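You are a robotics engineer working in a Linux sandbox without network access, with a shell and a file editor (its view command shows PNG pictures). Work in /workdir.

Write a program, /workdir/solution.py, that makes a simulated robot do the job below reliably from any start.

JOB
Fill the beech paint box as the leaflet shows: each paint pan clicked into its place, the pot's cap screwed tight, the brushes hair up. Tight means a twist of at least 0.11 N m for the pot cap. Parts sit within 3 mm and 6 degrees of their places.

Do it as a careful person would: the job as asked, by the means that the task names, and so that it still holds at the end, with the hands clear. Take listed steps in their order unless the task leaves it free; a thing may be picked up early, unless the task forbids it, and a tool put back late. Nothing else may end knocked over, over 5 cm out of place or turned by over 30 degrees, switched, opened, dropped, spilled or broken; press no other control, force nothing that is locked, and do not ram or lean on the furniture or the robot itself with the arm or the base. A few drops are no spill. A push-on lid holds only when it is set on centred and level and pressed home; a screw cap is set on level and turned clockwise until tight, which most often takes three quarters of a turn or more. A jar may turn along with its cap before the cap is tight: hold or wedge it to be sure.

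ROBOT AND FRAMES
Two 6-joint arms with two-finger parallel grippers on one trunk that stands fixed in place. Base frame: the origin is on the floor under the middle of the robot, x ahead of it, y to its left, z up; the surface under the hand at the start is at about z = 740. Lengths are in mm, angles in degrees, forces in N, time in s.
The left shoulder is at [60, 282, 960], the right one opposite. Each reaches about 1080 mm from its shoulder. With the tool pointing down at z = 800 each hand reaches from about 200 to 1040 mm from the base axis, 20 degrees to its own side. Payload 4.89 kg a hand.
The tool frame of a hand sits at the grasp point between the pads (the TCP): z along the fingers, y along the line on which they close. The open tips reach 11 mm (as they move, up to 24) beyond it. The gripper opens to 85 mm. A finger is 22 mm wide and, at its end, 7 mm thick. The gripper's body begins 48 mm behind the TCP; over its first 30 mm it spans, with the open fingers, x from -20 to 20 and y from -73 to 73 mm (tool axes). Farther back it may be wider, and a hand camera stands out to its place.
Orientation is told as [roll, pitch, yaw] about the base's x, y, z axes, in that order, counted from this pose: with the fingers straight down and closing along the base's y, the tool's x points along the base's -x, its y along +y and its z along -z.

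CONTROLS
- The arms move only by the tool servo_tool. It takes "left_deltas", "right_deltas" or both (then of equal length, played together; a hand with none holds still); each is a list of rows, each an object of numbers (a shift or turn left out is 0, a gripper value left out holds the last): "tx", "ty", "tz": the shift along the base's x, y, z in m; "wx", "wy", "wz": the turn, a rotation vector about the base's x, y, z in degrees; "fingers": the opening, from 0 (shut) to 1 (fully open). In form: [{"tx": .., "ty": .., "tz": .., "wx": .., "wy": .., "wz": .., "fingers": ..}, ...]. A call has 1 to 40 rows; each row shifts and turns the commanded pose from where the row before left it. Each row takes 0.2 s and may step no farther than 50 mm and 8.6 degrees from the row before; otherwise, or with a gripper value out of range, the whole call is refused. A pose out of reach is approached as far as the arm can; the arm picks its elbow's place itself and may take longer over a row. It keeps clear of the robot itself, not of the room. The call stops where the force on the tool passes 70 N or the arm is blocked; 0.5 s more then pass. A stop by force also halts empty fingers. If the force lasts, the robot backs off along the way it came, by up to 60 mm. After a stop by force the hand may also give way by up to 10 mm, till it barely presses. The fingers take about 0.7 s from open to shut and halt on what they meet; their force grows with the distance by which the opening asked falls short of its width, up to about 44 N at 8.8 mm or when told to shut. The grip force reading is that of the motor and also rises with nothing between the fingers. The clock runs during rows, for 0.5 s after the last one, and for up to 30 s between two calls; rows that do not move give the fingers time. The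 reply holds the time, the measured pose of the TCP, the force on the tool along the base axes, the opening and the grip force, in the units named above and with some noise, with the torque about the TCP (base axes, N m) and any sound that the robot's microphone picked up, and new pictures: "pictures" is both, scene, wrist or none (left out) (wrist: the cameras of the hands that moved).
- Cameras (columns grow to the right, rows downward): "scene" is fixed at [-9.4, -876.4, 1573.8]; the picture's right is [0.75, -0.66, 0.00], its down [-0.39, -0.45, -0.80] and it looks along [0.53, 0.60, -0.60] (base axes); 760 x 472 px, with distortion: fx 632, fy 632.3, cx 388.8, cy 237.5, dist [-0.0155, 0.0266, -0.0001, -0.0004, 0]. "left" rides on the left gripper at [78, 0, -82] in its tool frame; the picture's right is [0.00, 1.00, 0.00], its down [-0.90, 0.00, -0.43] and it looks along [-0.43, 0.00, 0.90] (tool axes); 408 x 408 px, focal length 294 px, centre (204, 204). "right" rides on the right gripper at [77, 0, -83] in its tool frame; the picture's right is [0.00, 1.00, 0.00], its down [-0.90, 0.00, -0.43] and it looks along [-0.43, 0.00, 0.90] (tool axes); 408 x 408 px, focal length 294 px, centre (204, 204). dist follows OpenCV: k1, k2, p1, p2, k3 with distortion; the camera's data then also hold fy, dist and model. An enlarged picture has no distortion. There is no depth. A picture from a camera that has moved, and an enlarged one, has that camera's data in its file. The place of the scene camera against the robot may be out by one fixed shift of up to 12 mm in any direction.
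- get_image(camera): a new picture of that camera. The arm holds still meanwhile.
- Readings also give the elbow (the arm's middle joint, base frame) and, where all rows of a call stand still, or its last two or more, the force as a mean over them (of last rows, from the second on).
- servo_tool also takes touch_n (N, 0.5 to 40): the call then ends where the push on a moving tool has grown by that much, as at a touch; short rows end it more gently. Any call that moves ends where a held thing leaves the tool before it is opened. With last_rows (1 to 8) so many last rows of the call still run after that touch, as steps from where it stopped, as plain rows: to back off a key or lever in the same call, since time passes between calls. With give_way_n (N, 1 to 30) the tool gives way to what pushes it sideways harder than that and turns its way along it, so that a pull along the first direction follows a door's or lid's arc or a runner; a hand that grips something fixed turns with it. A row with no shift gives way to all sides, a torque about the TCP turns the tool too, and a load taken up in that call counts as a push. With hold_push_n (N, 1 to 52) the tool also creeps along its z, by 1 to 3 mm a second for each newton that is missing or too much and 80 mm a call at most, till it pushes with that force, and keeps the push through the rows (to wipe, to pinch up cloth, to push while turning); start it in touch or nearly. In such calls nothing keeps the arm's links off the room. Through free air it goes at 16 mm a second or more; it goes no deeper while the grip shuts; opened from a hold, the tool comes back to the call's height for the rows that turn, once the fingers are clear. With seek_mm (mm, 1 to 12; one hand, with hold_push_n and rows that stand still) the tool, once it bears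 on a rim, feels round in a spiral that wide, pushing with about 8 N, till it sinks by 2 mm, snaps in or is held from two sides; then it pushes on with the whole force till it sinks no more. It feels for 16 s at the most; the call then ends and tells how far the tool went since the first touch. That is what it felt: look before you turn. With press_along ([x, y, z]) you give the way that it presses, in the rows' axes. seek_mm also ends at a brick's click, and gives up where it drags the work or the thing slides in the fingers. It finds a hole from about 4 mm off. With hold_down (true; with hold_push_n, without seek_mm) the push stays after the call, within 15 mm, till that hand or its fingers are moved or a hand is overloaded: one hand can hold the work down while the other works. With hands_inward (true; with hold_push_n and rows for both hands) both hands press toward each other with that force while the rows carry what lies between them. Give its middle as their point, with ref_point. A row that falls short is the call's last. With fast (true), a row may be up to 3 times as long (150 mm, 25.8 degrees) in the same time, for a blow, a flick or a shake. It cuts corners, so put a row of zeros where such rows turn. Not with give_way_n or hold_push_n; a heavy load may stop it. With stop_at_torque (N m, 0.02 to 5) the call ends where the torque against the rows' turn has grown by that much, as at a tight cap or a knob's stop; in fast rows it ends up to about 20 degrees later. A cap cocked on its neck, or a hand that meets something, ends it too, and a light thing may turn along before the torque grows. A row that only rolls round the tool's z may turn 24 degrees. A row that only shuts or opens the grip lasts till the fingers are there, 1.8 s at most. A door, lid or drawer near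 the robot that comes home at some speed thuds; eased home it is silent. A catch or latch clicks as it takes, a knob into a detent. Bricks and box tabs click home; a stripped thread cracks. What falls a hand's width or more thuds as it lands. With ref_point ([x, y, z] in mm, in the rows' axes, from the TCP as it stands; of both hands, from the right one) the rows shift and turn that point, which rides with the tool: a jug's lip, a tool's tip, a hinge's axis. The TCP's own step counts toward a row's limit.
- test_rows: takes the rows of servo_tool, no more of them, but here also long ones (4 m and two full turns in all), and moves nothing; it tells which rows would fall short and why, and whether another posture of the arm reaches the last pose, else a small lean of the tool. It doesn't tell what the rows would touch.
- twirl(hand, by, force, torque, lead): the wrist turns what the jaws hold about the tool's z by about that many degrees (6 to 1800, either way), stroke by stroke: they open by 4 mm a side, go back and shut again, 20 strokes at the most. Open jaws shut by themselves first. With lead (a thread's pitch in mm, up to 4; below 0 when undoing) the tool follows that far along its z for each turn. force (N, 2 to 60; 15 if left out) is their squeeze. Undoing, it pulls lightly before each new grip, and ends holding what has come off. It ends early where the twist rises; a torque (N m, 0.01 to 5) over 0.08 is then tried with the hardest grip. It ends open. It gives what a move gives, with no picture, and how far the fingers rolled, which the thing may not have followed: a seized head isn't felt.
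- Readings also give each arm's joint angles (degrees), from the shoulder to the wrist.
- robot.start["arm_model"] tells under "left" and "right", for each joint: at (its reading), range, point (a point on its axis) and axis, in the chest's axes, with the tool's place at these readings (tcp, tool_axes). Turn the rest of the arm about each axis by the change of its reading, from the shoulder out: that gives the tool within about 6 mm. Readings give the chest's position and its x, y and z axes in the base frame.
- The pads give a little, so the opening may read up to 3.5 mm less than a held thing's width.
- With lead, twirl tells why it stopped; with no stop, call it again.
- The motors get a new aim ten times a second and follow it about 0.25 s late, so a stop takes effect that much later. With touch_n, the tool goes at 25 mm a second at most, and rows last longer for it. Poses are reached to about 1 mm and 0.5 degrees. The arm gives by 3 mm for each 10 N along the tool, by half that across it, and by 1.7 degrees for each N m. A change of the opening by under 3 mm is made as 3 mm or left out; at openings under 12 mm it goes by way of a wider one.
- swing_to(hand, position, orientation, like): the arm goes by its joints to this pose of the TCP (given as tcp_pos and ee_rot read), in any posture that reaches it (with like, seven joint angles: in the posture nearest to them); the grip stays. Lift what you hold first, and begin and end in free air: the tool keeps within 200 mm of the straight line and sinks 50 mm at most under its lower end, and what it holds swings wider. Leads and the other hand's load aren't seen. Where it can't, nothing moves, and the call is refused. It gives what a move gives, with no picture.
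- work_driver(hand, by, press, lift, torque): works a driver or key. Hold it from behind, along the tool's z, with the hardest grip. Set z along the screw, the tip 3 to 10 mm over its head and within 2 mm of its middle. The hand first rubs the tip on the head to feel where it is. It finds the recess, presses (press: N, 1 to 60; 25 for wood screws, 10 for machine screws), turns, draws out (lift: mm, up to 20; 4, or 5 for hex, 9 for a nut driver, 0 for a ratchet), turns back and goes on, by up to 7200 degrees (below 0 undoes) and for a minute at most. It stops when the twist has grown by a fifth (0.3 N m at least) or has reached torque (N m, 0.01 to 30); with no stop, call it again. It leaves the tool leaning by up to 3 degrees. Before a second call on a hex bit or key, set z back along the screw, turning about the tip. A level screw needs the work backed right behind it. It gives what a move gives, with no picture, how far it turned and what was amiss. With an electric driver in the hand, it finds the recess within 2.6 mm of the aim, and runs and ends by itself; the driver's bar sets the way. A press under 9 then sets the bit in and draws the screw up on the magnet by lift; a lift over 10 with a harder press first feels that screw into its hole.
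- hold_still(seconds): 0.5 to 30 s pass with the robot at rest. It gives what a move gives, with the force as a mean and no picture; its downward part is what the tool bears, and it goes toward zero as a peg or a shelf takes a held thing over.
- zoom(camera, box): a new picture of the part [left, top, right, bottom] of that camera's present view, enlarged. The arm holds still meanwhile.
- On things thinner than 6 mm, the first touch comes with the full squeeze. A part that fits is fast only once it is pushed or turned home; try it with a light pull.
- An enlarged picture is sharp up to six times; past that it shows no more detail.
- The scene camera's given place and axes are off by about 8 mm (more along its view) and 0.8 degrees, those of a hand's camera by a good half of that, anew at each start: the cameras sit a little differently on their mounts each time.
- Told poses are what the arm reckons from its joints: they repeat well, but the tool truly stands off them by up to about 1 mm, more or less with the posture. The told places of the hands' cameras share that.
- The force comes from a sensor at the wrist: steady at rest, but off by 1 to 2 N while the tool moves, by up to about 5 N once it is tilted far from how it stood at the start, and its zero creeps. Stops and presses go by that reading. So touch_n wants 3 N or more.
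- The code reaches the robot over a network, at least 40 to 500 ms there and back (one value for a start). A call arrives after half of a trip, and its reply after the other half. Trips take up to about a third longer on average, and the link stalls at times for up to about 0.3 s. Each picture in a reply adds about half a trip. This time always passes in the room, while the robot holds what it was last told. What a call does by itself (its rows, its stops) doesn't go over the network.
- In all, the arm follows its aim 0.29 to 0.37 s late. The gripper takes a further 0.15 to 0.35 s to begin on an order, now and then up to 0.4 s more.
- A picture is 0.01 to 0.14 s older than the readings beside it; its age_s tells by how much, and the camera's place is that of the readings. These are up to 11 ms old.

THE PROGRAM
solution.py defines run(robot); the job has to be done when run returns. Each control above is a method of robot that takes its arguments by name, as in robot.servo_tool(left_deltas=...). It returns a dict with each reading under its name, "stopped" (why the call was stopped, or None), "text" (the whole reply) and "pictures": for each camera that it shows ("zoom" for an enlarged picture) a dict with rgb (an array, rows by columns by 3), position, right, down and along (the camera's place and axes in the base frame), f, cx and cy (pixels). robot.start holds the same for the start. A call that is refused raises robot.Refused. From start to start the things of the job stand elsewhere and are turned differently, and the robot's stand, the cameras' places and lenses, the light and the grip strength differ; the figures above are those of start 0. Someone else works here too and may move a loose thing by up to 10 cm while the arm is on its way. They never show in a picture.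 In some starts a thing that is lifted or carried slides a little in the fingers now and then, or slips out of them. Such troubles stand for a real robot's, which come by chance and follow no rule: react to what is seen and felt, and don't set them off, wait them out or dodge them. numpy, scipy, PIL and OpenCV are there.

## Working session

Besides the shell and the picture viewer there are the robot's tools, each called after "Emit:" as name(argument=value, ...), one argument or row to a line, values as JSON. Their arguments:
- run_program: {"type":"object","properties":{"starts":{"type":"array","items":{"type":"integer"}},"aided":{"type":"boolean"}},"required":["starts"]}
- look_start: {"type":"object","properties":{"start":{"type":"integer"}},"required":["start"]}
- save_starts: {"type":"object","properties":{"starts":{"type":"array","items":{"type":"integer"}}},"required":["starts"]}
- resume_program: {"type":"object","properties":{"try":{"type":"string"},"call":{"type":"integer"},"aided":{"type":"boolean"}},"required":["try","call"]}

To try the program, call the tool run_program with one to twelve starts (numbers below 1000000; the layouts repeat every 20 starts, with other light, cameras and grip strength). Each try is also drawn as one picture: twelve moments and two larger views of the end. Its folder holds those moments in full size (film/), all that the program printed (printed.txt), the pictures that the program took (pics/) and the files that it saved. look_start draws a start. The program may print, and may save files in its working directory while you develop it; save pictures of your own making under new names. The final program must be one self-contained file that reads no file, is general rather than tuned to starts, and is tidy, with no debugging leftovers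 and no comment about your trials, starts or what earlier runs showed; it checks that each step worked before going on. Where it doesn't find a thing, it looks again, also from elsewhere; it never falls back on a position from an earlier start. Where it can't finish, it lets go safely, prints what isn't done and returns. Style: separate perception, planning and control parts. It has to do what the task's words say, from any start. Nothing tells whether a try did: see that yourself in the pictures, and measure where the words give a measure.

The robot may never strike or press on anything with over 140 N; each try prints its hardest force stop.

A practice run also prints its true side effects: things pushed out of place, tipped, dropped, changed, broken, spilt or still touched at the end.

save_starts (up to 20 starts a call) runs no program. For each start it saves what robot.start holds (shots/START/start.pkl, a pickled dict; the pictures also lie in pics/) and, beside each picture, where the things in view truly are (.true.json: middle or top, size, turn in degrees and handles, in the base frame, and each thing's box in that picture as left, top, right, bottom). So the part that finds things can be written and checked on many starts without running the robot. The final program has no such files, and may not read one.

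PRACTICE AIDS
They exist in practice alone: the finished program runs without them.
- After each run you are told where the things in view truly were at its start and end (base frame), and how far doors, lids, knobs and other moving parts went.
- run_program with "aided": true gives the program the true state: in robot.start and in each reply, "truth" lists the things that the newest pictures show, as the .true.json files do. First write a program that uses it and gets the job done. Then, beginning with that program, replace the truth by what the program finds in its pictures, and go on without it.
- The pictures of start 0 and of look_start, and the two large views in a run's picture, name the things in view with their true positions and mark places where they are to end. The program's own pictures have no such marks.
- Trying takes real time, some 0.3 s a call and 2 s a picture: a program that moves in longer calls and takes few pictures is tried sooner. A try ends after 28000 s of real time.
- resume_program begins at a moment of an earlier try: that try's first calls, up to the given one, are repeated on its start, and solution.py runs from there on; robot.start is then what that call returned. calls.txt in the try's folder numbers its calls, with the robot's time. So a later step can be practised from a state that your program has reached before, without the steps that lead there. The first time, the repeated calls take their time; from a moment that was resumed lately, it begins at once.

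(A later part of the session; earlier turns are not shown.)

```bash
cd /workdir && cat dev/p6*.py dev/debug.py dev/build.sh dev/resume.py dev/lib.py dev/ed.py
```

```text
class Gauge:
    """Measures from close by: the thing to be taken, the thing held, and its place in the box."""

    def __init__(self, world):
        self.world = world

    def lying(self, arm, thing):
        """Measures the thing, which has to lie about where it was seen."""
        shape, pose = thing.shape, thing.pose
        if abs(shape.lowest(pose) - arm.table) < 2.5:
            pose = shifted(pose, Z * (arm.table - shape.lowest(pose)))
        middle = shape.middle(pose)
        poses = [swivelled(pose, middle, Z * turn * 80 / shape.radius) for turn in (0, -1, 1, -2, 2)]
        picture = arm.look(middle, 2 * shape.radius + 30)
        seen = sighting(picture, shape, poses, 7, (5, 5, 0.5, 0.3, 0.3, 6),
                        self.world.screens(thing), 0.5)
        log('lying', thing.name, round(seen.quality, 2), round(looks_like(picture, thing, seen.pose), 2), P6(inverse(pose) @ seen.pose))
        if seen.quality < 0.4 or looks_like(picture, thing, seen.pose) < 0.4:
            raise Trouble("it is not where it was")
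        thing.pose = seen.pose

    def close_up(self, arm):
        """A picture of the held thing, and its fit there at the height that it should have."""
        shape = arm.thing.shape
        picture = arm.look(shape.middle(arm.thing.pose), 2 * shape.radius + 35)
        _, pose = search(picture, shape, [arm.thing.pose], 4, 0.35)
        up = arm.thing.pose[:3, :3] @ arm.source[2, :3]
        axes = np.c_[np.cross(arm.pose[:3, 1], up), arm.pose[:3, 1], up]
        return picture, fit([picture], shape, pose, (0.7, 0.5, 0.35), (3, 3, 0.1, 0.2, 0.2, 2),
                            prior=arm.thing.pose, axes=axes)

    def grip(self, arm, thing):
        """Measures the thing between the fingers while it still lies on its support."""
        closing, middle = arm.pose[:3, 1], thing.shape.middle(thing.pose)
        arm.source = shifted(thing.pose, closing * ((arm.pose[:3, 3] - middle) @ closing))
        arm.hold(thing, arm.source)
        _, result = self.close_up(arm)
        log('grip', round(result.support, 2), round(result.length), P6(inverse(thing.pose) @ result.pose), P6(inverse(arm.pose) @ result.pose))
        self.support = result.support
        arm.hold(thing, result.pose if result.support > 0.35 else thing.pose)

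    def over_seat(self, arm, rough):
        """Measures the box; tells whether the held thing still sits in the fingers as it did."""
        world, thing = self.world, arm.thing
        near, result = self.close_up(arm)
        shift = norm(thing.shape.middle(result.pose) - thing.shape.middle(thing.pose))
        turn = norm(rotvec(result.pose @ inverse(thing.pose)))
        log('load', round(result.support, 2), round(shift, 2), round(turn, 2), P6(inverse(thing.pose) @ result.pose))
        pictures, box = [arm.look(), near], world.box
        if rough:
            poses = [box @ turned(Z * yaw) for yaw in (0, -2, 2, -4, 4)]
            _, box = search(pictures[0], BOX, poses, 12, 1.5, world.parts())
        seen = fit(pictures, BOX, box, (3, 2, 1, 0.5) if rough else (1, 0.5),
                   (10, 10, 0.8, 0.15, 0.15, 4), world.parts(),
                   level((*box[:2, 3], arm.table), yaw_of(box)))
        log('box', round(seen.support, 2), round(seen.length), P6(inverse(world.box) @ seen.pose))
        if seen.support < 0.5:
            raise Trouble("the box is not where it was")
        world.move_box(seen.pose)
        return shift < 0.8 and turn < 2.5 and result.support > 0.65 * self.support

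    def seated(self, arm, thing):
        """Measures the thing in its place, where it has to be."""
        world, shape = self.world, thing.shape
        home = world.home(thing, thing.pose)
        picture = arm.look(shape.middle(home), 2 * shape.radius + 25)
        result = fit([picture], shape, home, (4, 2, 1.2, 0.7) if shape.slender else (1.5, 1, 0.7),
                     (3, 3, 0.3, 2, 2, 4), world.screens(thing))
        aside, _, turn = world.off_home(thing, result.pose)
        log('seated', round(result.support, 2), round(result.length), round(looks_like(picture, thing, result.pose), 2), P6(inverse(home) @ result.pose))
        if result.support < 0.5 or aside > 2.5 or turn > 6:
            raise Trouble("it does not sit in its place")
        thing.pose = shifted(home, (result.pose - home)[:3, 3] * [1, 1, 0])


class Handler:
    """Takes things up, puts them in their places and fastens them."""

    def __init__(self, world, mover):
        self.world, self.mover, self.gauge = world, mover, Gauge(world)

    def advance(self, thing, afresh):
        """Takes the thing into its place, or a step nearer to it."""
        arm = None
        if not self.world.on_seat(thing, thing.pose) or (
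                afresh and thing.shape is PAN and not thing.fast):
            thing.fast = False
            transfer = self.take(thing, lambda planner: planner.carry(afresh))
            arm = transfer.arm
            arm.rise(HOVER)
            if not transfer.home:
                return self.set_down(arm, transfer.goal)
            self.put_home(arm, transfer.goal, trusting=afresh)
        elif thing.shape is CAP and not thing.fast:
            arm = self.take(thing, Planner.regrip).arm
            self.screw(arm)
            arm.let_go()
        if thing.shape is PAN and not thing.fast:
            arm = self.press(thing)
        if arm:
            self.gauge.seated(arm, thing)
        thing.done = True

    def approach(self, thing, plan):
        """Brings a hand over the thing as planned, and measures the thing from there."""
        for _ in range(4):
            transfer, expected = plan(Planner(self.world, self.mover.arms, thing)), thing.pose
            if transfer is None:
                raise Trouble("no hand can get at it")
            log('plan', thing.name, transfer.arm.side, transfer.home, P6(transfer.hold), round(transfer.width), thing.shape.middle(transfer.goal))
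            self.mover.send(transfer.arm, shifted(expected @ transfer.hold, Z * HOVER),
                            transfer.opening if transfer.width else 0)
            self.gauge.lying(transfer.arm, thing)
            if apart(expected, thing.pose) < 3:
                return transfer
        raise Trouble("it does not keep its place")

    def take(self, thing, plan):
        transfer = self.approach(thing, plan)
        arm, grasp = transfer.arm, thing.pose @ transfer.hold
        arm.go(shifted(grasp, Z * (HOVER - 10)))
        if arm.feel(grasp, step=5):
            brief(arm, 'met')
            raise Trouble("the fingers met something")
        arm.fingers(0)
        brief(arm, 'gripped')
        if not -4.5 < arm.gap - transfer.width < 2:
            arm.fingers(transfer.opening)
            raise Trouble("the fingers did not get hold of it")
        self.gauge.grip(arm, thing)
        return transfer

    def set_down(self, arm, pose):
        self.mover.send(arm, shifted(pose @ inverse(arm.held), Z * HOVER))
        self.lower_and_let_go(arm)

    def lower_and_let_go(self, arm):
        arm.feel_down(arm.thing.shape.lowest(arm.thing.pose) - self.world.table + 8, step=4)
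        brief(arm, 'set down')
        arm.let_go()

    def height(self, thing):
        return self.world.off_home(thing, thing.pose)[1]

    def measure(self, arm, rough, trusting):
        if not self.gauge.over_seat(arm, rough) and not trusting:
            raise Trouble("it slid in the fingers")

    def line_up(self, arm, trusting):
        """Brings the held thing to a little above its seat, always from straight above."""
        world, thing = self.world, arm.thing
        for _ in range(3):
            home = world.home(thing, thing.pose)
            pose = shifted(home, Z * (thing.depth + 4)) @ inverse(arm.held)
            if norm(rotvec(pose @ inverse(arm.pose))) < 0.7:
                pose = shifted(home, Z * (thing.depth + 4))
                pose = shifted(arm.pose, (pose - thing.pose)[:3, 3])
            above = shifted(pose, 6 * Z)
            arm.move(line(arm.pose, above, LOADED_STEP) + [above] + line(above, pose, 3))
            self.measure(arm, False, trusting)
            aside, _, turn = world.off_home(thing, thing.pose)
            log('miss', P6(inverse(world.home(thing, thing.pose)) @ thing.pose))
            if aside < (1.0 if thing.shape.slender else 0.45) and turn < 1.5:
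                return

    def put_home(self, arm, goal, trusting):
        thing = arm.thing
        self.mover.send(arm, shifted(goal @ inverse(arm.held), Z * HOVER))
        self.measure(arm, True, trusting)
        arm.heard = ""
        for _ in range(3):
            self.line_up(arm, trusting)
            arm.feel_down(thing.depth + 12)
            brief(arm, f'touch at {self.height(thing):.1f}')
            if self.height(thing) < thing.entered:
                break
            arm.rise(8)
        else:
            raise Trouble("it does not go in")
        if thing.shape is PAN:
            if "snap" not in arm.heard:
                arm.feel_down(25, 24, 2)
                brief(arm, f'press {self.height(thing):.1f}')
            thing.fast = "snap" in arm.heard
        if thing.shape is CAP:
            self.screw(arm)
        arm.let_go()

    def press(self, pan):
        """Presses a pan that lies in its slot home with the shut fingers."""
        arm = self.approach(pan, Planner.press).arm
        arm.heard = ""
        arm.feel_down(HOVER + 14, step=5)
        brief(arm, 'on top')
        arm.push_down(50)
        arm.rise(HOVER - 15)
        pan.fast = True
        return arm

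    def screw(self, arm):
        """Turns the held cap clockwise, stroke by stroke, until it is down and tight."""
        world, cap = self.world, arm.thing
        for _ in range(12):
            stroke = free_roll(world, arm, cap, -6)
            if stroke:
                arm.move(stroke, hold_push_n=6, stop_at_torque=0.12)
                brief(arm, f'stroke {len(stroke)} j6 {arm.joints[5]:.0f} h {self.height(cap):.1f}')
            if stroke and "torque" in arm.stopped:
                if self.height(cap) > 2.2:
                    self.turn_back(arm)
                    continue
                last_bit = free_roll(world, arm, cap, -1.5)[:14]
                if last_bit:
                    arm.move(last_bit, hold_push_n=12, stop_at_torque=0.2)
                    brief(arm, f'tight j6 {arm.joints[5]:.0f} h {self.height(cap):.1f}')
                    if "torque" in arm.stopped:
                        cap.fast = True
                        return
            self.change_grip(arm)
        raise Trouble("it does not get tight")

    def turn_back(self, arm):
        """Eases a cap that has jammed before it was down."""
        arm.move(free_roll(self.world, arm, arm.thing, 6)[:30] or [arm.pose], hold_push_n=4)

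    def change_grip(self, arm):
        """Opens the fingers, turns the hand back as far as it goes and takes the cap again."""
        cap, pose, gap = arm.thing, arm.pose, arm.gap
        arm.thing = None
        arm.fingers(gap + 9)
        arm.go(shifted(pose, Z * 4))
        arm.move([*free_roll(self.world, arm, cap, 8), ] or [arm.pose])
        arm.go(shifted(arm.pose, Z * (pose[2, 3] - arm.pose[2, 3])))
        arm.fingers(0)
        brief(arm, 'regripped')
        if abs(arm.gap - gap) > 3:
            arm.fingers(gap + 9)
            raise Trouble("the fingers did not get hold of it")
        arm.hold(cap, cap.pose)


class Job:
    """The leaflet's steps in their order, each checked and, if need be, tried again."""

    def __init__(self, robot):
        self.world = World(things_in_order())
        self.mover = Mover(self.world, [Arm(robot, side) for side in ("left", "right")])
        self.scout, self.handler = Scout(self.world, self.mover), Handler(self.world, self.mover)

    def free_hands(self):
        """Puts back whatever is still held, and lifts a hand that is down among the things."""
        for arm in self.mover.arms:
            if arm.thing and arm.thing.base and self.world.on_seat(arm.thing, arm.thing.pose):
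                arm.let_go()
            if arm.thing:
                thing = arm.thing
                try:
                    arm.rise(max(0, HOVER - self.handler.height(thing)))
                    self.handler.set_down(arm, arm.source)
                except Trouble:
                    if arm.thing:
                        self.handler.lower_and_let_go(arm)
            if arm.pose[2, 3] < self.world.table + 120:
                arm.rise(HOVER)

    def fill_in(self, thing):
        troubles, shaken = 0, False
        for _ in range(16):
            try:
                if shaken:
                    self.free_hands()
                    self.scout.check_box()
                    if troubles % 4 == 0:
                        self.scout.take_stock()
                if shaken or thing.pose is None:
                    self.scout.find(thing)
                afresh, shaken = shaken and troubles % 3 == 0, False
                self.handler.advance(thing, afresh)
            except Trouble as trouble:
                print(f"{thing.name}: {trouble}")
                log('TROUBLE', thing.name, trouble)
                troubles, shaken = troubles + 1, True
            if thing.done or troubles == 9:
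                break
        self.free_hands()

    def fill_box(self):
        self.scout.survey()
        for _ in range(3):
            for thing in self.world.things:
                TAG[0] = thing.name
                if not thing.done and (thing.base is None or thing.base.done):
                    self.fill_in(thing)
            for thing in self.scout.inspect():
                thing.done = False
            if all(thing.done for thing in self.world.things):
                break

    def finish(self):
        try:
            self.free_hands()
            for arm in self.mover.busy_first():
                self.mover.park(arm)
        except Trouble as trouble:
            print(f"The hands could not be parked: {trouble}")
        undone = [thing.name for thing in self.world.things if not thing.done]
        print("Not done: " + ", ".join(undone) if undone else "The paint box is filled.")


def run(robot):
    job = Job(robot)
    try:
        job.fill_box()
    except Trouble as trouble:
        print(f"Stopped: {trouble}")
    finally:
        job.finish()


# ---- development only ----
import pickle as _pk, time as _tm, traceback as _tb
np.set_printoptions(precision=2,suppress=True,linewidth=200)
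PICS=[]; TAG=['']
def P6(T): return np.r_[T[:3,3],rotvec(T)]
_look=Arm.look
def _look2(self,point=None,width=None):
    p=_look(self,point,width); p.index=len(PICS); w=WORLD[0]
    PICS.append(dict(rgb=p.rgb.astype(np.uint8),told=p.told,f=p.told_focus,centre=p.centre,gap=p.gap,side=self.side,mount=self.eye.mount,error=self.eye.error,scale=self.eye.scale,doubt=self.eye.doubt,tt=self.eye.table_tint,tag=TAG[0],tcp=self.pose,point=point,width=width,held=self.held,source=self.source,thing=self.thing and self.thing.name,box=w.box,table=w.table,leaflet=w.leaflet,rests=dict(w.brush_rests),things={t.name:(t.pose,t.done) for t in w.things}))
    return p
Arm.look=_look2
WORLD=[]
_winit=World.__init__
def _winit2(self,*a,**k): _winit(self,*a,**k); WORLD[:]=[self]
World.__init__=_winit2
CLOCK=[0,None,0]
_read=Arm.read
def _read2(self,reply):
    _read(self,reply); CLOCK[0]=reply['clock']; CLOCK[1]=reply; self.reply=reply
Arm.read=_read2
_LOG=open('log.txt','w')
def log(*a):
    print(f'[{CLOCK[0]:.0f}s p{len(PICS)}]',*a,file=_LOG,flush=True)
def brief(arm,tag=''):
    r=arm.reply; s=arm.side
    log(tag,r[s+'_tcp_pos'],r[s+'_ee_rot'],'F',r[s+'_wrist_force'],'M',r[s+'_moment'],'gap',r[s+'_finger_gap'],r[s+'_grip_force'],'|',(r['stopped'] or '')[:70],r.get('heard',''))
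def dump():
    w=WORLD[0]
    _pk.dump(dict(pics=PICS,box=w.box,leaflet=w.leaflet,table=w.table,things={t.name:t.pose for t in w.things}),open('data.pkl','wb'))
_run=run
def run(robot):
    try: MAIN(robot)
    except Exception: _tb.print_exc()
    finally: dump(); print('cpu',_tm.process_time(),'clock',CLOCK[0],'pics',len(PICS))
MAIN=_run
CALLS=[0]; CHECK={}
class _Count:
    def __init__(s,r): s.r=r; s.start=r.start; s.Refused=r.Refused
    def __getattr__(s,n):
        f=getattr(s.r,n)
        def g(**k): CALLS[0]+=1; return f(**k)
        return g
def checkpoint(job,tag):
    w=job.world
    CHECK[CALLS[0]]=dict(tag=tag,box=w.box,table=w.table,leaflet=w.leaflet,rests=dict(w.brush_rests),things={t.name:(t.pose,t.done,t.fast) for t in w.things},
        arms=[dict(mount=a.eye.mount,error=a.eye.error,scale=a.eye.scale,doubt=a.eye.doubt,tt=a.eye.table_tint,bias=a.bias,busy=a.busy,table=a.table,kin=dict(a.kinematics.__dict__),wide=dict(rgb=np.zeros((408,408,3),np.uint8),position=a.wide.told[:3,3],right=a.wide.told[:3,0],down=a.wide.told[:3,1],along=a.wide.told[:3,2],f=a.wide.told_focus,cx=204,cy=204)) for a in job.mover.arms])
    _pk.dump(CHECK,open('check.pkl','wb')); log('checkpoint',CALLS[0],tag)
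_fill=Job.fill_in
def _fill2(self,thing): checkpoint(self,thing.name); _fill(self,thing)
Job.fill_in=_fill2
_insp=Scout.inspect
def _insp2(self): TAG[0]='inspect'; checkpoint(self,'inspect'); return _insp(self)
Scout.inspect=_insp2
def restore(robot,c):
    job=Job.__new__(Job); w=job.world=World(things_in_order(),c['table'],c['box'],c['leaflet'],c['rests']); arms=[]
    for t in w.things: t.pose,t.done,t.fast=c['things'][t.name]
    for side,d in zip(('left','right'),c['arms']):
        a=Arm.__new__(Arm); a.robot=robot; a.side=side; a.kinematics=Kinematics.__new__(Kinematics); a.kinematics.__dict__.update(d['kin'])
        a.bias,a.busy,a.table=d['bias'],d['busy'],d['table']; a.thing=a.held=a.source=None; a.heard=''
        a.eye=Eye(d['mount'],d['error'],d['scale'],d['doubt'],d['tt']); a.read(robot.start); a.wide=Picture(d['wide'],a.eye,85); arms.append(a)
    job.mover=Mover(w,arms); job.scout=Scout(w,job.mover); job.handler=Handler(w,job.mover); job.scout.survey=lambda:None
    return job
def named(w,n): return [t for t in w.things if t.name.startswith(n)][0]
MAIN=lambda robot:_run(_Count(robot))
#!/bin/bash
# build.sh [extra files...]: concatenates the parts (and extras) into solution.py
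cd /workdir; cat dev/p[0-9]_*.py "$@" > solution.py; python3 -m py_compile solution.py && wc -l solution.py
# usage: resume.py RUN TAG [exp.py]  -> builds solution.py that resumes at that checkpoint
import sys,pickle,base64,zlib,subprocess
C=pickle.load(open(f'/workdir/runs/{sys.argv[1]}/check.pkl','rb'))
k=[k for k,c in C.items() if c['tag'].startswith(sys.argv[2])][0]
open('/workdir/dev/_res.py','w').write(f'''
import base64 as _b, zlib as _z
_C=_pk.loads(_z.decompress(_b.b64decode({base64.b64encode(zlib.compress(pickle.dumps(C[k])))!r})))
def EXP(job):
    try: job.fill_box()
    finally: job.finish()
def MAIN(robot):
    CALLS[0]={k}; EXP(restore(_Count(robot),_C))
''')
subprocess.run(['/workdir/dev/build.sh','dev/debug.py','dev/_res.py']+sys.argv[3:]); print('call',k)
import sys,glob,pickle,time,json,re
sys.path.insert(0,'/workdir/dev')
for _f in sorted(glob.glob('/workdir/dev/p[0-9]_*.py')): exec(compile(open(_f).read(),_f,'exec'))
from show import montage
TAG=['']
VERBOSE=[True]
def log(*a):
    if VERBOSE[0]: print(*a)
def brief(*a): pass
np.set_printoptions(precision=2,suppress=True,linewidth=170)
def overlay(pic,items,sc=1.0,bodies=(),matches=()):
    im=cv2.resize(pic.rgb.astype(np.uint8),None,fx=sc,fy=sc,interpolation=cv2.INTER_CUBIC)
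    for shape,pose in items:
        _,px,n,l=visible_edges(pic,shape,pose,[pic.hand,*bodies])
        for u in ((px+.5)*sc-.5).round().astype(int): cv2.circle(im,tuple(map(int,u)),1,(255,0,0),-1) if sc>1.3 else cv2.line(im,tuple(map(int,u)),tuple(map(int,u)),(255,0,0))
    for m in matches:
        if m.picture is pic:
            for u,w in zip(((m.pixels+.5)*sc-.5).round().astype(int),m.weights):
                if w>0: cv2.line(im,tuple(map(int,u)),tuple(map(int,u)),(0,255,0))
    return im
def told_mount(start,side):
    T=frame(start[side+'_tcp_pos'],Rotation.from_euler('xyz',start[side+'_ee_rot'],degrees=True).as_matrix()@FINGERS_DOWN)
    return inverse(T)@camera_pose(start['pictures'][side])
def load_start(s): return pickle.load(open(f'/workdir/shots/{s%20}/start.pkl','rb'))
def truths(s):
    out={}
    for f in glob.glob(f'/workdir/shots/{s%20}/pics/*.true.json'):
        d=json.load(open(f)); d=d if isinstance(d,list) else d.get('things',d)
        for t in d: out[t['name']]=t
    return out
def P6(T): return np.r_[T[:3,3],rotvec(T)]
def load_run(name):
    D=pickle.load(open(f'/workdir/runs/{name}/data.pkl','rb')); out=[]
    for d in D['pics']:
        T=d['told']; e=Eye(d['mount'],d['error'],d['scale'],d['doubt'],d.get('tt',(0.07,0,4.9)))
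        p=Picture(dict(rgb=d['rgb'],position=T[:3,3],right=T[:3,0],down=T[:3,1],along=T[:3,2],f=d['f'],cx=d['centre'][0]+.5,cy=d['centre'][1]+.5),e,d['gap'])
        p.d=d; p.tag=d['tag']; out.append(p)
    return D,out
SH={t.name:t.shape for t in things_in_order()}

def world_at(p):
    d=p.d; w=World(things_in_order(),d['table'],d['box'],d['leaflet'],d['rests'])
    for t in w.things: t.pose,t.done=d['things'][t.name]
    return w
def named(w,n): return [t for t in w.things if t.name.startswith(n)][0]
def sub(path, a, b):
    path=path if path.startswith('/') else '/workdir/dev/'+path
    s=open(path).read(); assert s.count(a)==1,(path,a,s.count(a)); open(path,'w').write(s.replace(a,b))
```

```bash
cd /workdir && ls runs | tail -8 && awk '/checkpoint .* cap/{f=1} f' runs/014_start3/log.txt | grep -v "judge\|colour" | cut -c1-200 | head -70
```

```text
012_start0
013_start0
013_start1
013_start2
014_start0
014_start1
014_start2
014_start3
[1168s p360] checkpoint 833 cap
[1168s p360] plan cap left True [  0.    0.   28.6 180.   -0.    0. ] 34 [622.15 -52.87 789.04]
[1178s p360] missed [418.0, -371.6, 821.3] [0.0, 0.1, -176.3] F [-0.6, 0.0, 0.1] M [-0.03, -0.13, -0.04] gap 45.2 0.0 |  
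[1178s p360] TROUBLE cap the arm did not get where it was sent
[1179s p360] missed [418.1, -371.1, 824.9] [0.1, 0.1, -176.1] F [-0.7, -0.3, 0.1] M [0.01, -0.13, -0.01] gap 45.2 0.2 |  
[1179s p360] TROUBLE cap the arm did not get where it was sent
[1180s p360] missed [418.1, -371.1, 824.7] [0.1, 0.1, -176.1] F [-0.5, -1.0, 0.0] M [0.1, -0.1, -0.02] gap 45.2 0.1 |  
[1180s p360] TROUBLE cap the arm did not get where it was sent
[1181s p360] missed [418.2, -371.1, 824.8] [0.1, 0.1, -176.1] F [-0.4, -0.4, 0.2] M [0.01, -0.08, -0.01] gap 45.2 0.0 |  
[1181s p360] TROUBLE cap the arm did not get where it was sent
[1182s p360] missed [418.1, -371.1, 824.8] [0.1, 0.1, -176.1] F [-0.6, -0.6, 0.2] M [0.04, -0.11, -0.01] gap 45.2 0.0 |  
[1182s p360] TROUBLE cap the arm did not get where it was sent
[1183s p360] missed [418.1, -371.1, 824.8] [0.1, 0.1, -176.1] F [-1.1, -0.5, 0.1] M [0.02, -0.17, 0.0] gap 45.2 0.1 |  
[1183s p360] TROUBLE cap the arm did not get where it was sent
[1184s p360] missed [418.2, -371.1, 824.8] [0.1, 0.1, -176.1] F [-0.2, -0.6, 0.3] M [0.03, -0.05, -0.02] gap 45.2 0.0 |  
[1184s p360] TROUBLE cap the arm did not get where it was sent
[1185s p360] missed [418.2, -371.1, 824.8] [0.1, 0.1, -176.1] F [-0.3, -0.4, 0.0] M [0.01, -0.08, -0.02] gap 45.2 0.0 |  
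[1185s p360] TROUBLE cap the arm did not get where it was sent
[1186s p360] missed [418.1, -371.1, 824.8] [0.1, 0.1, -176.1] F [-0.4, -0.4, 0.0] M [0.01, -0.1, -0.01] gap 45.2 0.1 |  
[1186s p360] TROUBLE cap the arm did not get where it was sent
[1186s p360] missed [418.1, -371.1, 824.8] [0.1, 0.1, -176.1] F [-0.4, -0.4, 0.0] M [0.01, -0.09, -0.02] gap 45.2 0.1 |  
[1187s p360] missed [418.1, -371.1, 824.8] [0.1, 0.1, -176.1] F [-0.5, -0.6, 0.1] M [0.03, -0.11, -0.01] gap 45.2 0.1 |  
```

```bash
cd /workdir && awk '/checkpoint .* eraser/{f=1} f' runs/014_start1/log.txt | grep -v "judge\|colour" | cut -c1-200 | head -110
```

```text
[616s p193] checkpoint 416 eraser
[616s p193] plan eraser right True [  0.     0.    30.76   0.   180.     0.  ] 18 [742.26 -54.73 763.05]
[623s p194] lying eraser 0.79 1.0 [-0.28  0.08  0.09 -0.01  0.    0.04]
[629s p194] gripped [699.6, -517.7, 770.6] [0.3, 0.3, 74.7] F [-0.4, 0.2, 0.7] M [-0.01, -0.07, 0.0] gap 16.7 28.3 |  
[629s p195] grip 0.58 87 [-0.06  1.1   0.   -0.   -0.01  0.02] [ -0.53   1.09  30.55   0.36 179.85   0.09]
[635s p196] load 0.53 0.3 0.09 [-0.01 -0.3  -0.    0.    0.   -0.09]
[635s p197] box 0.81 931 [-0.2  -0.54  0.48 -0.16  0.17 -0.07]
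[638s p198] load 0.63 0.32 0.21 [ 0.02 -0.32  0.02 -0.   -0.04 -0.21]
[638s p199] box 0.88 523 [ 0.06  0.1  -0.12  0.03 -0.02  0.07]
[638s p199] miss [ 0.15 -0.07  9.63 -0.33  0.06 -0.18]
[641s p199] touch at 0.2 [742.7, -54.5, 785.5] [-0.2, 0.3, 90.7] F [0.2, 0.1, 0.7] M [0.01, -0.02, 0.0] gap 16.7 28.4 | stopped in row 6 (right hand): the force on the tool changed by as muc 
[643s p200] seated 0.9 96 1.0 [-0.12 -0.64  0.07 -0.05 -0.06 -0.02]
[645s p200] checkpoint 435 dish
[645s p200] plan dish right True [   0.      0.     28.05   46.59 -173.87   -0.  ] 48 [ 649.56 -143.68  763.73]
[649s p201] lying dish 0.8 1.0 [-0.14 -0.54  0.07  0.06 -0.07 -6.16]
[655s p201] gripped [569.7, -271.5, 768.1] [0.3, -0.2, 24.8] F [-0.1, -0.1, 0.3] M [-0.01, -0.02, 0.0] gap 47.5 28.9 |  
[655s p202] grip 0.76 322 [-0.38 -0.07 -0.08 -0.15  0.19  0.13] [   0.55    0.11   27.95   46.47 -173.83   -0.38]
[659s p203] load 0.71 0.05 0.1 [-0.   -0.   -0.05 -0.07  0.06  0.05]
[659s p204] box 0.91 814 [-0.19  0.17  0.06  0.12  0.14 -0.04]
[662s p205] load 0.76 0.04 0.15 [-0.02 -0.01 -0.04 -0.07  0.06 -0.11]
[662s p206] box 0.92 626 [ 0.07 -0.18  0.2  -0.07  0.19  0.04]
[662s p206] miss [ 0.26 -0.3   9.33 -0.1  -0.11 -0.  ]
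[665s p206] touch at 0.3 [650.5, -142.7, 783.2] [0.3, -0.4, 60.8] F [0.0, 0.3, -0.1] M [-0.02, -0.03, 0.0] gap 47.5 28.7 | stopped in row 5 (right hand): the force on the tool changed by as muc 
[668s p207] seated 0.94 279 0.98 [ 0.48  0.05  0.09 -0.13 -0.01 -0.08]
[669s p207] checkpoint 453 pot
[669s p207] plan pot right True [  0.     0.    36.89   0.   180.     0.  ] 36 [ 719.61 -142.29  770.01]
[672s p208] lying pot 0.68 1.0 [-0.25 -0.21  0.13  0.04  0.    0.09]
[679s p208] gripped [581.7, -357.5, 776.9] [0.1, -0.2, 0.3] F [0.1, 0.1, 0.5] M [-0.05, 0.0, 0.0] gap 35.9 28.3 |  
[679s p209] grip 0.72 265 [ 0.06  0.13  0.03  0.01  0.02 -0.06] [  -0.43    0.16   36.77    0.09 -179.91    0.15]
[684s p210] load 0.72 0.04 0.37 [-0.03 -0.03  0.02  0.01  0.   -0.37]
[684s p211] box 0.97 692 [-0.5  -0.02 -0.34  0.1  -0.29 -0.01]
[686s p212] load 0.72 0.06 0.38 [-0.06 -0.02  0.02  0.01  0.03 -0.38]
[686s p213] box 0.98 413 [-0.03 -0.03 -0.18 -0.05 -0.04 -0.05]
[686s p213] miss [ 0.24 -0.09 16.12  0.35  0.01  0.11]
[690s p213] touch at 0.1 [719.5, -141.9, 785.0] [0.3, -0.1, 1.2] F [0.1, 0.3, 0.6] M [-0.02, -0.02, 0.0] gap 35.9 28.3 | stopped in row 8 (right hand): the force on the tool changed by as muc 
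[692s p214] seated 0.89 281 1.0 [-0.09 -0.49  0.15 -0.    0.84 -0.04]
[694s p214] checkpoint 471 cap
[694s p214] plan cap right True [   1.82   -3.16   30.04  -86.04 -149.02   -6.77] 34 [ 719.32 -142.14  789.99]
[699s p215] lying cap 0.72 0.88 [ 0.18 -0.3   0.3   0.   -0.01 -8.95]
[705s p215] gripped [857.5, -451.7, 770.5] [-0.1, 8.7, -68.9] F [0.1, 0.2, 0.3] M [-0.02, -0.02, -0.01] gap 34.3 29.2 |  
[705s p216] grip 0.73 213 [ 0.18  0.04 -0.    0.02  0.02 -0.18] [ -0.77   0.18  30.14  86.04 149.33   6.46]
[712s p217] load 0.72 1.29 0.1 [ 0.62 -1.12 -0.02  0.06  0.07 -0.05]
[712s p218] box 0.85 922 [-0.11  0.31 -0.13  0.01  0.08  0.17]
[712s p218] TROUBLE cap it slid in the fingers
[723s p218] set down [857.7, -451.2, 770.7] [0.6, 8.8, -68.4] F [-0.3, 0.4, 0.0] M [-0.05, -0.07, 0.0] gap 34.0 28.9 | stopped in row 15 (right hand): the force on the tool changed by as mu 
[731s p221] view_box 0.88 [ 0.34 -0.02  0.01  0.1  -0.01 -0.08]
[731s p221] find cap [ 856.75 -447.63  748.01] 105
[742s p224] locate cap evidence 245 [ 857.24 -448.51  747.19] up [0.02 0.02 1.  ]
[756s p227] locate cap evidence 173 [ 857.13 -448.5   747.62] up [0.01 0.01 1.  ]
[756s p227] plan cap right True [   0.     -3.65   30.04 -122.59 -122.59   -9.65] 34 [ 719.81 -142.25  790.05]
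[763s p228] lying cap 0.72 0.93 [-0.09 -0.5   0.29 -0.01  0.   -8.42]
[770s p228] gripped [858.1, -452.6, 770.8] [0.0, 9.0, -83.1] F [0.0, 0.3, 0.4] M [-0.03, -0.03, -0.01] gap 34.3 28.4 |  
[770s p229] grip 0.69 214 [ 0.15 -0.17  0.01 -0.01 -0.01  0.  ] [ -1.1    0.15  30.58 122.51 122.57   9.69]
[776s p230] load 0.73 0.03 0.04 [ 0.   -0.03  0.01  0.02  0.    0.03]
[776s p231] box 0.9 849 [-0.24 -0.04 -0.44  0.16  0.11  0.05]
[779s p232] load 0.73 0.05 0.06 [ 0.04  0.02 -0.01  0.06  0.02 -0.  ]
[779s p233] box 0.92 694 [ 0.08  0.11  0.33  0.06 -0.12  0.03]
[779s p233] miss [ 0.39 -0.62 11.47  0.   -0.01  0.  ]
[782s p234] load 0.75 0.03 0.08 [ 0.03  0.02 -0.01  0.08  0.01  0.01]
[782s p235] box 0.95 706 [ 0.05 -0.02  0.01 -0.01  0.04 -0.  ]
[782s p235] miss [-0.33  0.31 12.51 -0.02 -0.01 -0.  ]
[784s p235] touch at 9.3 [720.3, -145.4, 822.6] [0.2, 9.0, -69.1] F [-0.6, 0.7, 0.7] M [-0.09, -0.1, -0.01] gap 34.3 28.7 | stopped in row 3 (right hand): the force on the tool changed by as muc 
[787s p236] load 0.75 0.02 0.03 [ 0.02  0.    0.01  0.03 -0.    0.  ]
[787s p237] box 0.93 689 [ 0.11 -0.06 -0.25 -0.   -0.03 -0.02]
[787s p237] miss [ 0.58 -0.58 11.61  0.01 -0.01  0.  ]
[790s p238] load 0.75 0.02 0.04 [ 0.02  0.    0.01  0.02  0.01 -0.03]
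[790s p239] box 0.93 702 [-0.32  0.06  0.13  0.03  0.03  0.02]
[790s p239] miss [-0.16  0.35 11.91 -0.01  0.01  0.  ]
[792s p239] touch at 8.9 [720.5, -145.3, 822.5] [0.2, 9.0, -69.1] F [-0.2, 0.6, 1.3] M [-0.1, -0.02, 0.0] gap 34.3 28.7 | stopped in row 3 (right hand): the force on the tool changed by as muc 
[795s p240] load 0.74 0.03 0.1 [ 0.01 -0.02  0.02 -0.04 -0.01  0.09]
[795s p241] box 0.93 704 [-0.02 -0.02 -0.06 -0.03 -0.01  0.01]
[795s p241] miss [ 0.13  0.3  12.37 -0.01 -0.02 -0.  ]
[798s p241] touch at 6.0 [720.8, -145.2, 819.1] [0.2, 9.0, -69.1] F [-0.1, 0.6, 1.0] M [-0.05, -0.05, -0.01] gap 34.3 28.5 | stopped in row 4 (right hand): the force on the tool changed by as muc 
[802s p241] stroke 15 j6 170 h 5.1 [716.3, -143.2, 818.2] [0.0, 9.1, -158.8] F [-3.0, -0.8, 7.0] M [-0.03, -0.04, 0.0] gap 34.3 28.7 |  
[819s p241] regripped [715.6, -141.2, 818.0] [0.0, 9.0, 177.2] F [-0.2, 0.1, 0.4] M [0.01, -0.04, -0.01] gap 34.3 28.8 |  
[832s p241] stroke 56 j6 170 h 2.4 [716.4, -143.3, 815.3] [0.0, 9.3, -158.6] F [-2.6, -0.2, 6.4] M [-0.05, 0.06, 0.01] gap 34.3 29.0 |  
[849s p241] regripped [715.9, -141.7, 815.8] [0.2, 9.1, 177.1] F [-0.3, 0.6, 0.5] M [-0.06, -0.04, -0.03] gap 34.3 28.5 |  
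[860s p241] stroke 56 j6 118 h -0.0 [719.5, -145.5, 813.4] [0.0, 9.0, -108.8] F [-0.1, 0.2, 1.1] M [-0.06, -0.01, -0.01] gap 34.3 29.1 | stopped in row 9 (right hand): the torque grew by the amount as
[862s p241] tight j6 122 h -0.4 [719.5, -145.0, 813.0] [0.2, 9.1, -112.9] F [-0.5, 0.1, 0.8] M [-0.07, -0.06, -0.02] gap 34.3 28.8 | stopped in row 4 (right hand): the torque grew by the amount asked;
[865s p242] seated 0.83 174 0.58 [ 1.86 -0.09  0.    0.67 -0.72 -0.06]
[865s p242] checkpoint 554 red brush
[865s p242] plan red brush right True [  17.05    0.     60.69   -0.   -117.     -0.  ] 9 [740.68  45.28 825.5 ]
[872s p243] lying red brush 0.78 0.99 [ 0.35  0.45  0.13 -0.03 -0.12  0.  ]
[878s p243] gripped [688.5, -350.8, 772.8] [0.5, -26.9, 114.2] F [-0.3, 0.6, -0.2] M [-0.07, -0.07, 0.0] gap 8.4 28.6 |  
[878s p244] grip 0.46 182 [ 0.01 -0.52 -0.04 -0.23 -0.01 -0.  ] [-46.84  -0.22  42.78   0.35 116.84   0.16]
[885s p245] load 0.45 0.87 0.01 [ 0.02  0.39 -0.77 -0.   -0.01 -0.  ]
[885s p246] box 0.93 611 [ 0.16  0.26 -0.13 -0.19  0.08  0.15]
[885s p246] TROUBLE red brush it slid in the fingers
[895s p246] set down [688.9, -352.0, 773.0] [0.6, -26.6, 114.7] F [0.1, 0.9, -0.6] M [-0.03, 0.02, 0.03] gap 8.4 28.8 | stopped in row 15 (right hand): the force on the tool changed by as mu 
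[902s p249] view_box 0.77 [ 0.21  0.38  0.66  0.14  0.09 -0.01]
[902s p249] find red brush [ 690.73 -355.97  756.11] 105
[912s p252] locate red brush evidence 315 [ 690.78 -355.57  755.51] up [ 0.92 -0.38 -0.01]
[932s p255] locate red brush evidence 318 [ 690.52 -355.67  755.75] up [ 0.91 -0.42 -0.  ]
[932s p255] plan red brush right True [  17.05    0.     60.69   -0.   -117.     -0.  ] 9 [741.37  45.09 825.55]
[940s p256] lying red brush 0.73 0.98 [ 0.32 -0.01  0.34 -0.01 -0.11  0.  ]
[945s p256] gripped [688.4, -351.1, 772.5] [-0.1, -26.9, 115.1] F [0.0, 0.4, -0.9] M [0.01, -0.01, 0.01] gap 8.4 28.7 |  
[945s p257] grip 0.42 182 [ 0.03  0.36 -0.2   0.   -0.02  0.  ] [-47.08   0.28  42.49  -0.27 116.85  -0.07]
[951s p258] load 0.49 0.59 0.14 [-0.01 -0.47 -0.5  -0.14  0.01  0.  ]
[951s p259] box 0.94 637 [-0.08 -0.09 -0.48  0.04  0.11 -0.  ]
[954s p260] load 0.47 0.64 0.14 [ 0.   -0.52 -0.53 -0.14  0.    0.  ]
[954s p261] box 0.93 704 [-0.09 -0.19  0.34 -0.02  0.06  0.04]
[954s p261] miss [-0.29  0.18 29.08 -0.18 -0.05 -0.  ]
[958s p261] touch at 3.4 [726.7, 52.9, 825.1] [-0.4, 63.1, 151.0] F [0.2, -0.8, 1.6] M [0.07, 0.07, 0.07] gap 8.4 29.2 | stopped in row 11 (right hand): the force on the tool changed by as mu 
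[961s p262] seated 0.72 169 0.74 [-1.    0.23  0.01 -0.09  0.16 -0.08]
[963s p262] checkpoint 604 green brush
[963s p262] plan green brush right True [  17.05    0.     60.69   -0.   -117.     -0.  ] 9 [742.11   2.04 824.25]
[968s p263] lying green brush 0.69 0.98 [ 0.26 -0.4  -0.06 -0.22 -0.07 -0.  ]
[974s p263] gripped [733.1, -330.9, 773.7] [0.1, -27.0, 114.5] F [-0.3, 1.0, -0.7] M [-0.09, -0.05, 0.0] gap 8.4 29.0 |  
[974s p264] grip 0.44 185 [ 0.    0.21  0.2  -0.1  -0.    0.  ] [-46.89   0.29  43.74  -0.05 117.02   0.02]
[981s p265] load 0.42 0.3 0.04 [-0.   -0.33  0.08 -0.04  0.01  0.  ]
```

```bash
cd /workdir && awk '/checkpoint .* red brush/{f=1} f' runs/014_start0/log.txt | grep -v "judge\|colour" | cut -c1-190 | head -48; for s in 1 2; do awk '/checkpoint .* red brush/{f=1} f' runs/014_start$s/log.txt | grep  "miss \|touch at\|seated" | cut -c1-160 | head -10; done
```

```text
[1018s p250] checkpoint 588 red brush
[1018s p250] plan red brush right True [  17.05    0.     60.69   -0.   -117.     -0.  ] 9 [ 644.03 -105.65  824.25]
[1022s p251] lying red brush 0.69 0.99 [ 0.18  0.19  0.95  0.13 -0.05  0.  ]
[1028s p251] gripped [752.8, -273.4, 773.4] [0.2, -26.8, 95.8] F [0.1, -0.2, 1.1] M [-0.04, 0.03, 0.03] gap 8.3 44.0 |  
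[1028s p252] grip 0.43 166 [ 0.01 -0.98 -0.89 -0.09 -0.01 -0.  ] [-47.25  -0.98  43.32   0.04 116.85   0.14]
[1035s p253] load 0.49 0.39 0.03 [-0.02  0.36  0.1  -0.02  0.02  0.  ]
[1035s p254] box 0.31 178 [ 5.32 -9.39  0.12  0.09  0.21 -5.88]
[1035s p254] TROUBLE red brush the box is not where it was
[1046s p254] set down [753.5, -275.0, 773.0] [0.4, -26.6, 95.8] F [-0.2, 0.0, 1.9] M [-0.01, -0.03, -0.01] gap 8.3 43.5 | stopped in row 15 (right hand): the force on the tool changed by as 
[1053s p257] view_box 0.85 [ 0.89 -0.11  1.08  0.07 -0.1   0.03]
[1053s p257] find red brush [ 754.43 -279.01  755.29] 105
[1065s p260] locate red brush evidence 305 [ 754.35 -278.79  755.13] up [1.   0.02 0.  ]
[1084s p263] locate red brush evidence 266 [ 753.96 -279.56  755.22] up [ 0.99 -0.16 -0.  ]
[1084s p263] plan red brush right True [  17.05    0.     60.69   -0.   -117.     -0.  ] 9 [ 644.07 -104.45  825.21]
[1090s p264] lying red brush 0.69 0.99 [ 0.18 -0.56  0.3  -0.06 -0.02  0.  ]
[1096s p264] gripped [754.4, -275.1, 772.7] [0.2, -26.9, 95.7] F [-0.1, -0.1, 1.4] M [-0.07, 0.01, 0.02] gap 8.3 43.6 |  
[1096s p265] grip 0.48 164 [-0.03 -1.07 -0.09 -0.25  0.02 -0.  ] [-46.68  -1.15  42.63  -0.27 117.16   0.29]
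[1103s p266] load 0.58 0.2 0.09 [0.   0.3  0.01 0.09 0.   0.  ]
[1103s p267] box 0.32 149 [-3.36 -5.99 -0.35  0.    0.   -4.18]
[1103s p267] TROUBLE red brush the box is not where it was
[1114s p267] set down [753.8, -275.4, 772.8] [0.0, -26.8, 96.1] F [0.0, 0.0, 2.3] M [-0.03, 0.02, 0.01] gap 8.3 43.6 | stopped in row 15 (right hand): the force on the tool changed by as mu 
[1122s p270] view_box 0.86 [-0.04 -0.06  0.57  0.   -0.26 -0.02]
[1122s p270] find red brush [ 755.04 -280.09  756.18] 105
[1133s p273] locate red brush evidence 292 [ 754.56 -279.31  755.37] up [ 1. -0.  0.]
[1152s p276] locate red brush evidence 247 [ 754.52 -279.83  754.92] up [ 1.    0.04 -0.  ]
[1152s p276] plan red brush right True [  17.05    0.     60.69   -0.   -117.     -0.  ] 9 [ 644.11 -104.47  825.21]
[1157s p277] lying red brush 0.66 0.99 [ 0.18  0.25 -0.06  0.16 -0.01  0.  ]
[1164s p277] gripped [753.6, -274.2, 772.8] [0.3, -26.8, 95.9] F [-0.3, 0.0, 1.3] M [-0.06, -0.02, -0.01] gap 8.3 43.5 |  
[1164s p278] grip 0.41 166 [-0.01 -0.95 -0.34 -0.06  0.01  0.  ] [-46.45  -0.89  43.03   0.2  116.87   0.13]
[1171s p279] load 0.51 0.46 0.03 [ 0.01  0.43  0.24  0.03 -0.    0.  ]
[1171s p280] box 0.13 191 [14.43  8.59 -0.35  0.   -0.02 -1.74]
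[1171s p280] TROUBLE red brush the box is not where it was
[1181s p280] set down [752.6, -275.7, 772.8] [0.6, -26.4, 95.7] F [-0.6, 0.0, 2.5] M [0.01, -0.05, -0.04] gap 8.3 44.2 | stopped in row 15 (right hand): the force on the tool changed by as m
[1189s p283] view_box 0.86 [ 0.06  0.19  0.41  0.02 -0.26  0.  ]
[1189s p283] find red brush [ 754.   -280.19  754.73] 105
[1201s p286] locate red brush evidence 286 [ 753.38 -281.06  755.02] up [ 1.    0.07 -0.  ]
[1223s p289] locate red brush evidence 309 [ 753.07 -281.78  754.44] up [ 0.99 -0.17 -0.  ]
[1223s p289] plan red brush right False [ 21.89   0.    52.    -0.   -90.    -0.  ] 9 [500.   -60.   744.21]
[1230s p290] lying red brush 0.7 1.0 [ 0.08 -0.46 -0.21 -0.1  -0.01 -0.  ]
[1237s p290] gripped [752.4, -267.5, 776.0] [0.1, 0.1, 95.4] F [-0.2, -0.1, 0.9] M [0.03, -0.01, 0.02] gap 8.3 43.9 |  
[1237s p291] grip 0.39 261 [ 0.   -0.41  0.1  -0.24 -0.    0.  ] [-51.84  -0.04  21.51   0.08  90.    -0.05]
[1248s p291] set down [493.6, -46.1, 764.1] [0.2, 0.0, 120.1] F [0.0, -0.1, 1.9] M [0.04, -0.04, 0.0] gap 8.3 43.6 | stopped in row 15 (right hand): the force on the tool changed by as mu 
[1251s p291] plan red brush right False [ 24.69   0.    52.    -0.   -90.    -0.  ] 9 [470.     0.   744.21]
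[1256s p292] lying red brush 0.7 0.98 [-0.18  0.53  0.37  0.08  0.06 -0.  ]
[1263s p292] gripped [494.9, -46.2, 771.8] [0.1, -0.1, 120.6] F [-0.1, 0.6, 7.9] M [0.0, 0.01, 0.0] gap 0.0 33.8 |  
[1265s p292] TROUBLE red brush the fingers did not get hold of it
[1269s p295] view_box 0.82 [ 0.02 -0.35 -0.07  0.01 -0.34  0.01]
[1282s p302] stock red brush 0.61 0.7 [509.3  -53.19 755.32]
[954s p261] miss [-0.29  0.18 29.08 -0.18 -0.05 -0.  ]
[958s p261] touch at 3.4 [726.7, 52.9, 825.1] [-0.4, 63.1, 151.0] F [0.2, -0.8, 1.6] M [0.07, 0.07, 0.07] gap 8.4 29.2 | stopped in row 11 (right hand): the for
[961s p262] seated 0.72 169 0.74 [-1.    0.23  0.01 -0.09  0.16 -0.08]
[984s p268] miss [-0.39 -0.12 30.17 -0.37 -0.09 -0.  ]
[988s p268] touch at 3.1 [724.9, 4.8, 824.9] [-0.5, 62.9, 170.7] F [-1.1, -0.4, 1.0] M [0.03, -0.01, 0.06] gap 8.4 28.7 | stopped in row 12 (right hand): the fo
[990s p269] seated 0.77 171 0.35 [-0.57 -0.5   0.01 -0.37  0.58  0.04]
[751s p207] miss [-0.68 -0.93 29.83  0.03 -0.01  0.  ]
[754s p209] miss [-1.02 -0.87 29.77  0.01  0.   -0.  ]
[757s p211] miss [-0.23 -0.09 30.4   0.04 -0.02  0.  ]
[761s p211] touch at 1.9 [684.8, 37.9, 823.2] [0.2, 63.0, 157.9] F [1.7, 0.3, -1.4] M [-0.24, -0.21, -0.08] gap 8.4 36.4 | stopped in row 12 (right hand): the f
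[764s p212] seated 0.75 169 0.62 [-0.21 -0.24  0.06 -0.27 -1.2   0.22]
[915s p244] miss [-0.07  0.23 29.64  0.11  0.02 -0.  ]
[918s p244] touch at 19.8 [643.0, 24.2, 842.4] [-0.2, 63.1, 157.8] F [1.3, 0.5, -2.2] M [-0.25, -0.17, -0.14] gap 8.4 36.9 | stopped in row 6 (right hand): the 
[921s p246] miss [ 0.68  0.23 30.34  0.07  0.02 -0.  ]
[924s p246] touch at 20.3 [642.6, 24.5, 842.9] [-0.2, 63.1, 157.8] F [1.4, 0.4, -2.5] M [-0.28, -0.18, -0.14] gap 8.4 36.7 | stopped in row 6 (right hand): the 
[1180s p298] miss [ 0.   -0.08 30.5   0.18 -0.14  0.  ]
```

```bash
cd /workdir && for s in 0 1 2 3; do echo start $s; grep -h "touch at\|\] press \|on top\|pressed" runs/014_start$s/log.txt | awk '{ if ($3=="touch") printf "\nT%s ", $5; else if ($3=="press") printf "P%s %s ", $4, $NF; else printf "%s ", $3 }' | tr '\n' '|'; echo; done; grep -h "\] press " runs/014_start1/log.txt | head -3; grep -h "touch at" runs/014_start1/log.txt | head -3
```

```text
start 0
|T2.7 P2.7 much on pressed |T1.5 P0.4 snap |T1.6 P0.4 snap |T1.7 P0.6 snap |T1.3 P0.4 snap |T1.1 P-0.0 snap |T1.1 P-0.3 snap |T1.0 P-0.3 snap |T1.0 P-0.2 snap |T1.7 P0.6 snap |T1.6 P1.5 much on pressed |T1.1 P0.0 snap |T-0.0 |T0.6 |T12.6 |T12.4 |T0.4 |T5.6 |T21.2 |T2.7 |T2.3 
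start 1
|T1.9 P1.0 snap |T1.3 P0.1 snap |T1.2 P-0.2 snap |T1.3 P-0.1 snap |T1.2 P0.0 snap |T1.8 P0.4 snap |T1.4 P-0.2 snap |T1.3 P-0.0 snap |T2.0 P0.8 snap |T1.8 P0.6 snap |T1.3 P0.4 snap |T1.3 P0.0 snap |T0.2 |T0.3 |T0.1 |T9.3 |T8.9 |T6.0 |T3.4 |T3.1 
start 2
|T1.8 P1.8 much on pressed |T1.8 P0.6 snap |T1.7 P0.6 snap |T2.1 P0.6 snap |T1.4 P0.2 snap |T1.8 P1.7 much on pressed |T1.2 P-0.1 snap |T1.5 P0.1 snap |T1.2 P1.1 much on pressed |T1.5 P0.0 snap |T2.0 P0.8 snap |T2.3 P0.8 snap |T0.0 |T0.2 |T0.9 |T5.1 |T1.9 |T19.8 |T20.3 |T3.2 
start 3
|T1.8 P0.5 snap |T1.5 P0.4 snap |T1.1 P-0.1 snap |T1.2 P-0.2 snap |T0.9 P-0.1 snap |T1.8 P0.4 snap |T1.3 P1.3 much on pressed |T2.0 P2.0 much on pressed |T1.2 P0.1 snap |T1.8 P1.8 much on pressed |T1.7 P0.6 snap |T1.0 P-0.1 snap |T4.6 |T4.3 |T4.6 |T4.8 |T0.3 |T-0.0 |T0.4 
[197s p78] press 1.0 [690.4, 42.2, 789.5] [0.4, -0.1, -88.7] F [0.4, 0.8, 2.1] M [-0.09, 0.07, -0.02] gap 30.0 28.6 | stopped in row 8 (left hand): the force on the tool changed by as much snap
[223s p85] press 0.1 [691.2, 18.1, 789.8] [0.1, 0.1, -88.7] F [-0.6, 0.2, 2.5] M [-0.07, -0.08, -0.03] gap 30.0 29.4 | stopped in row 8 (left hand): the force on the tool changed by as much snap
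[248s p92] press -0.2 [691.6, -3.5, 790.2] [0.0, -0.1, -88.6] F [0.9, 0.8, -0.4] M [-0.11, 0.05, -0.03] gap 30.0 29.1 | stopped in row 9 (left hand): the force on the tool changed by as much snap
[194s p78] touch at 1.9 [689.9, 42.3, 790.4] [0.4, -0.1, -88.7] F [0.4, 1.4, 0.8] M [-0.18, 0.06, -0.02] gap 30.0 29.3 | stopped in row 4 (left hand): the force on the tool changed by as much 
[221s p85] touch at 1.3 [691.3, 18.3, 791.0] [0.1, 0.1, -88.7] F [-0.7, 0.3, 1.8] M [-0.04, -0.08, -0.02] gap 30.0 28.7 | stopped in row 4 (left hand): the force on the tool changed by as much 
[246s p92] touch at 1.2 [691.8, -3.4, 791.6] [-0.1, 0.0, -88.6] F [0.6, 0.6, 0.6] M [-0.09, 0.08, -0.02] gap 30.0 28.8 | stopped in row 5 (left hand): the force on the tool changed by as much 
```

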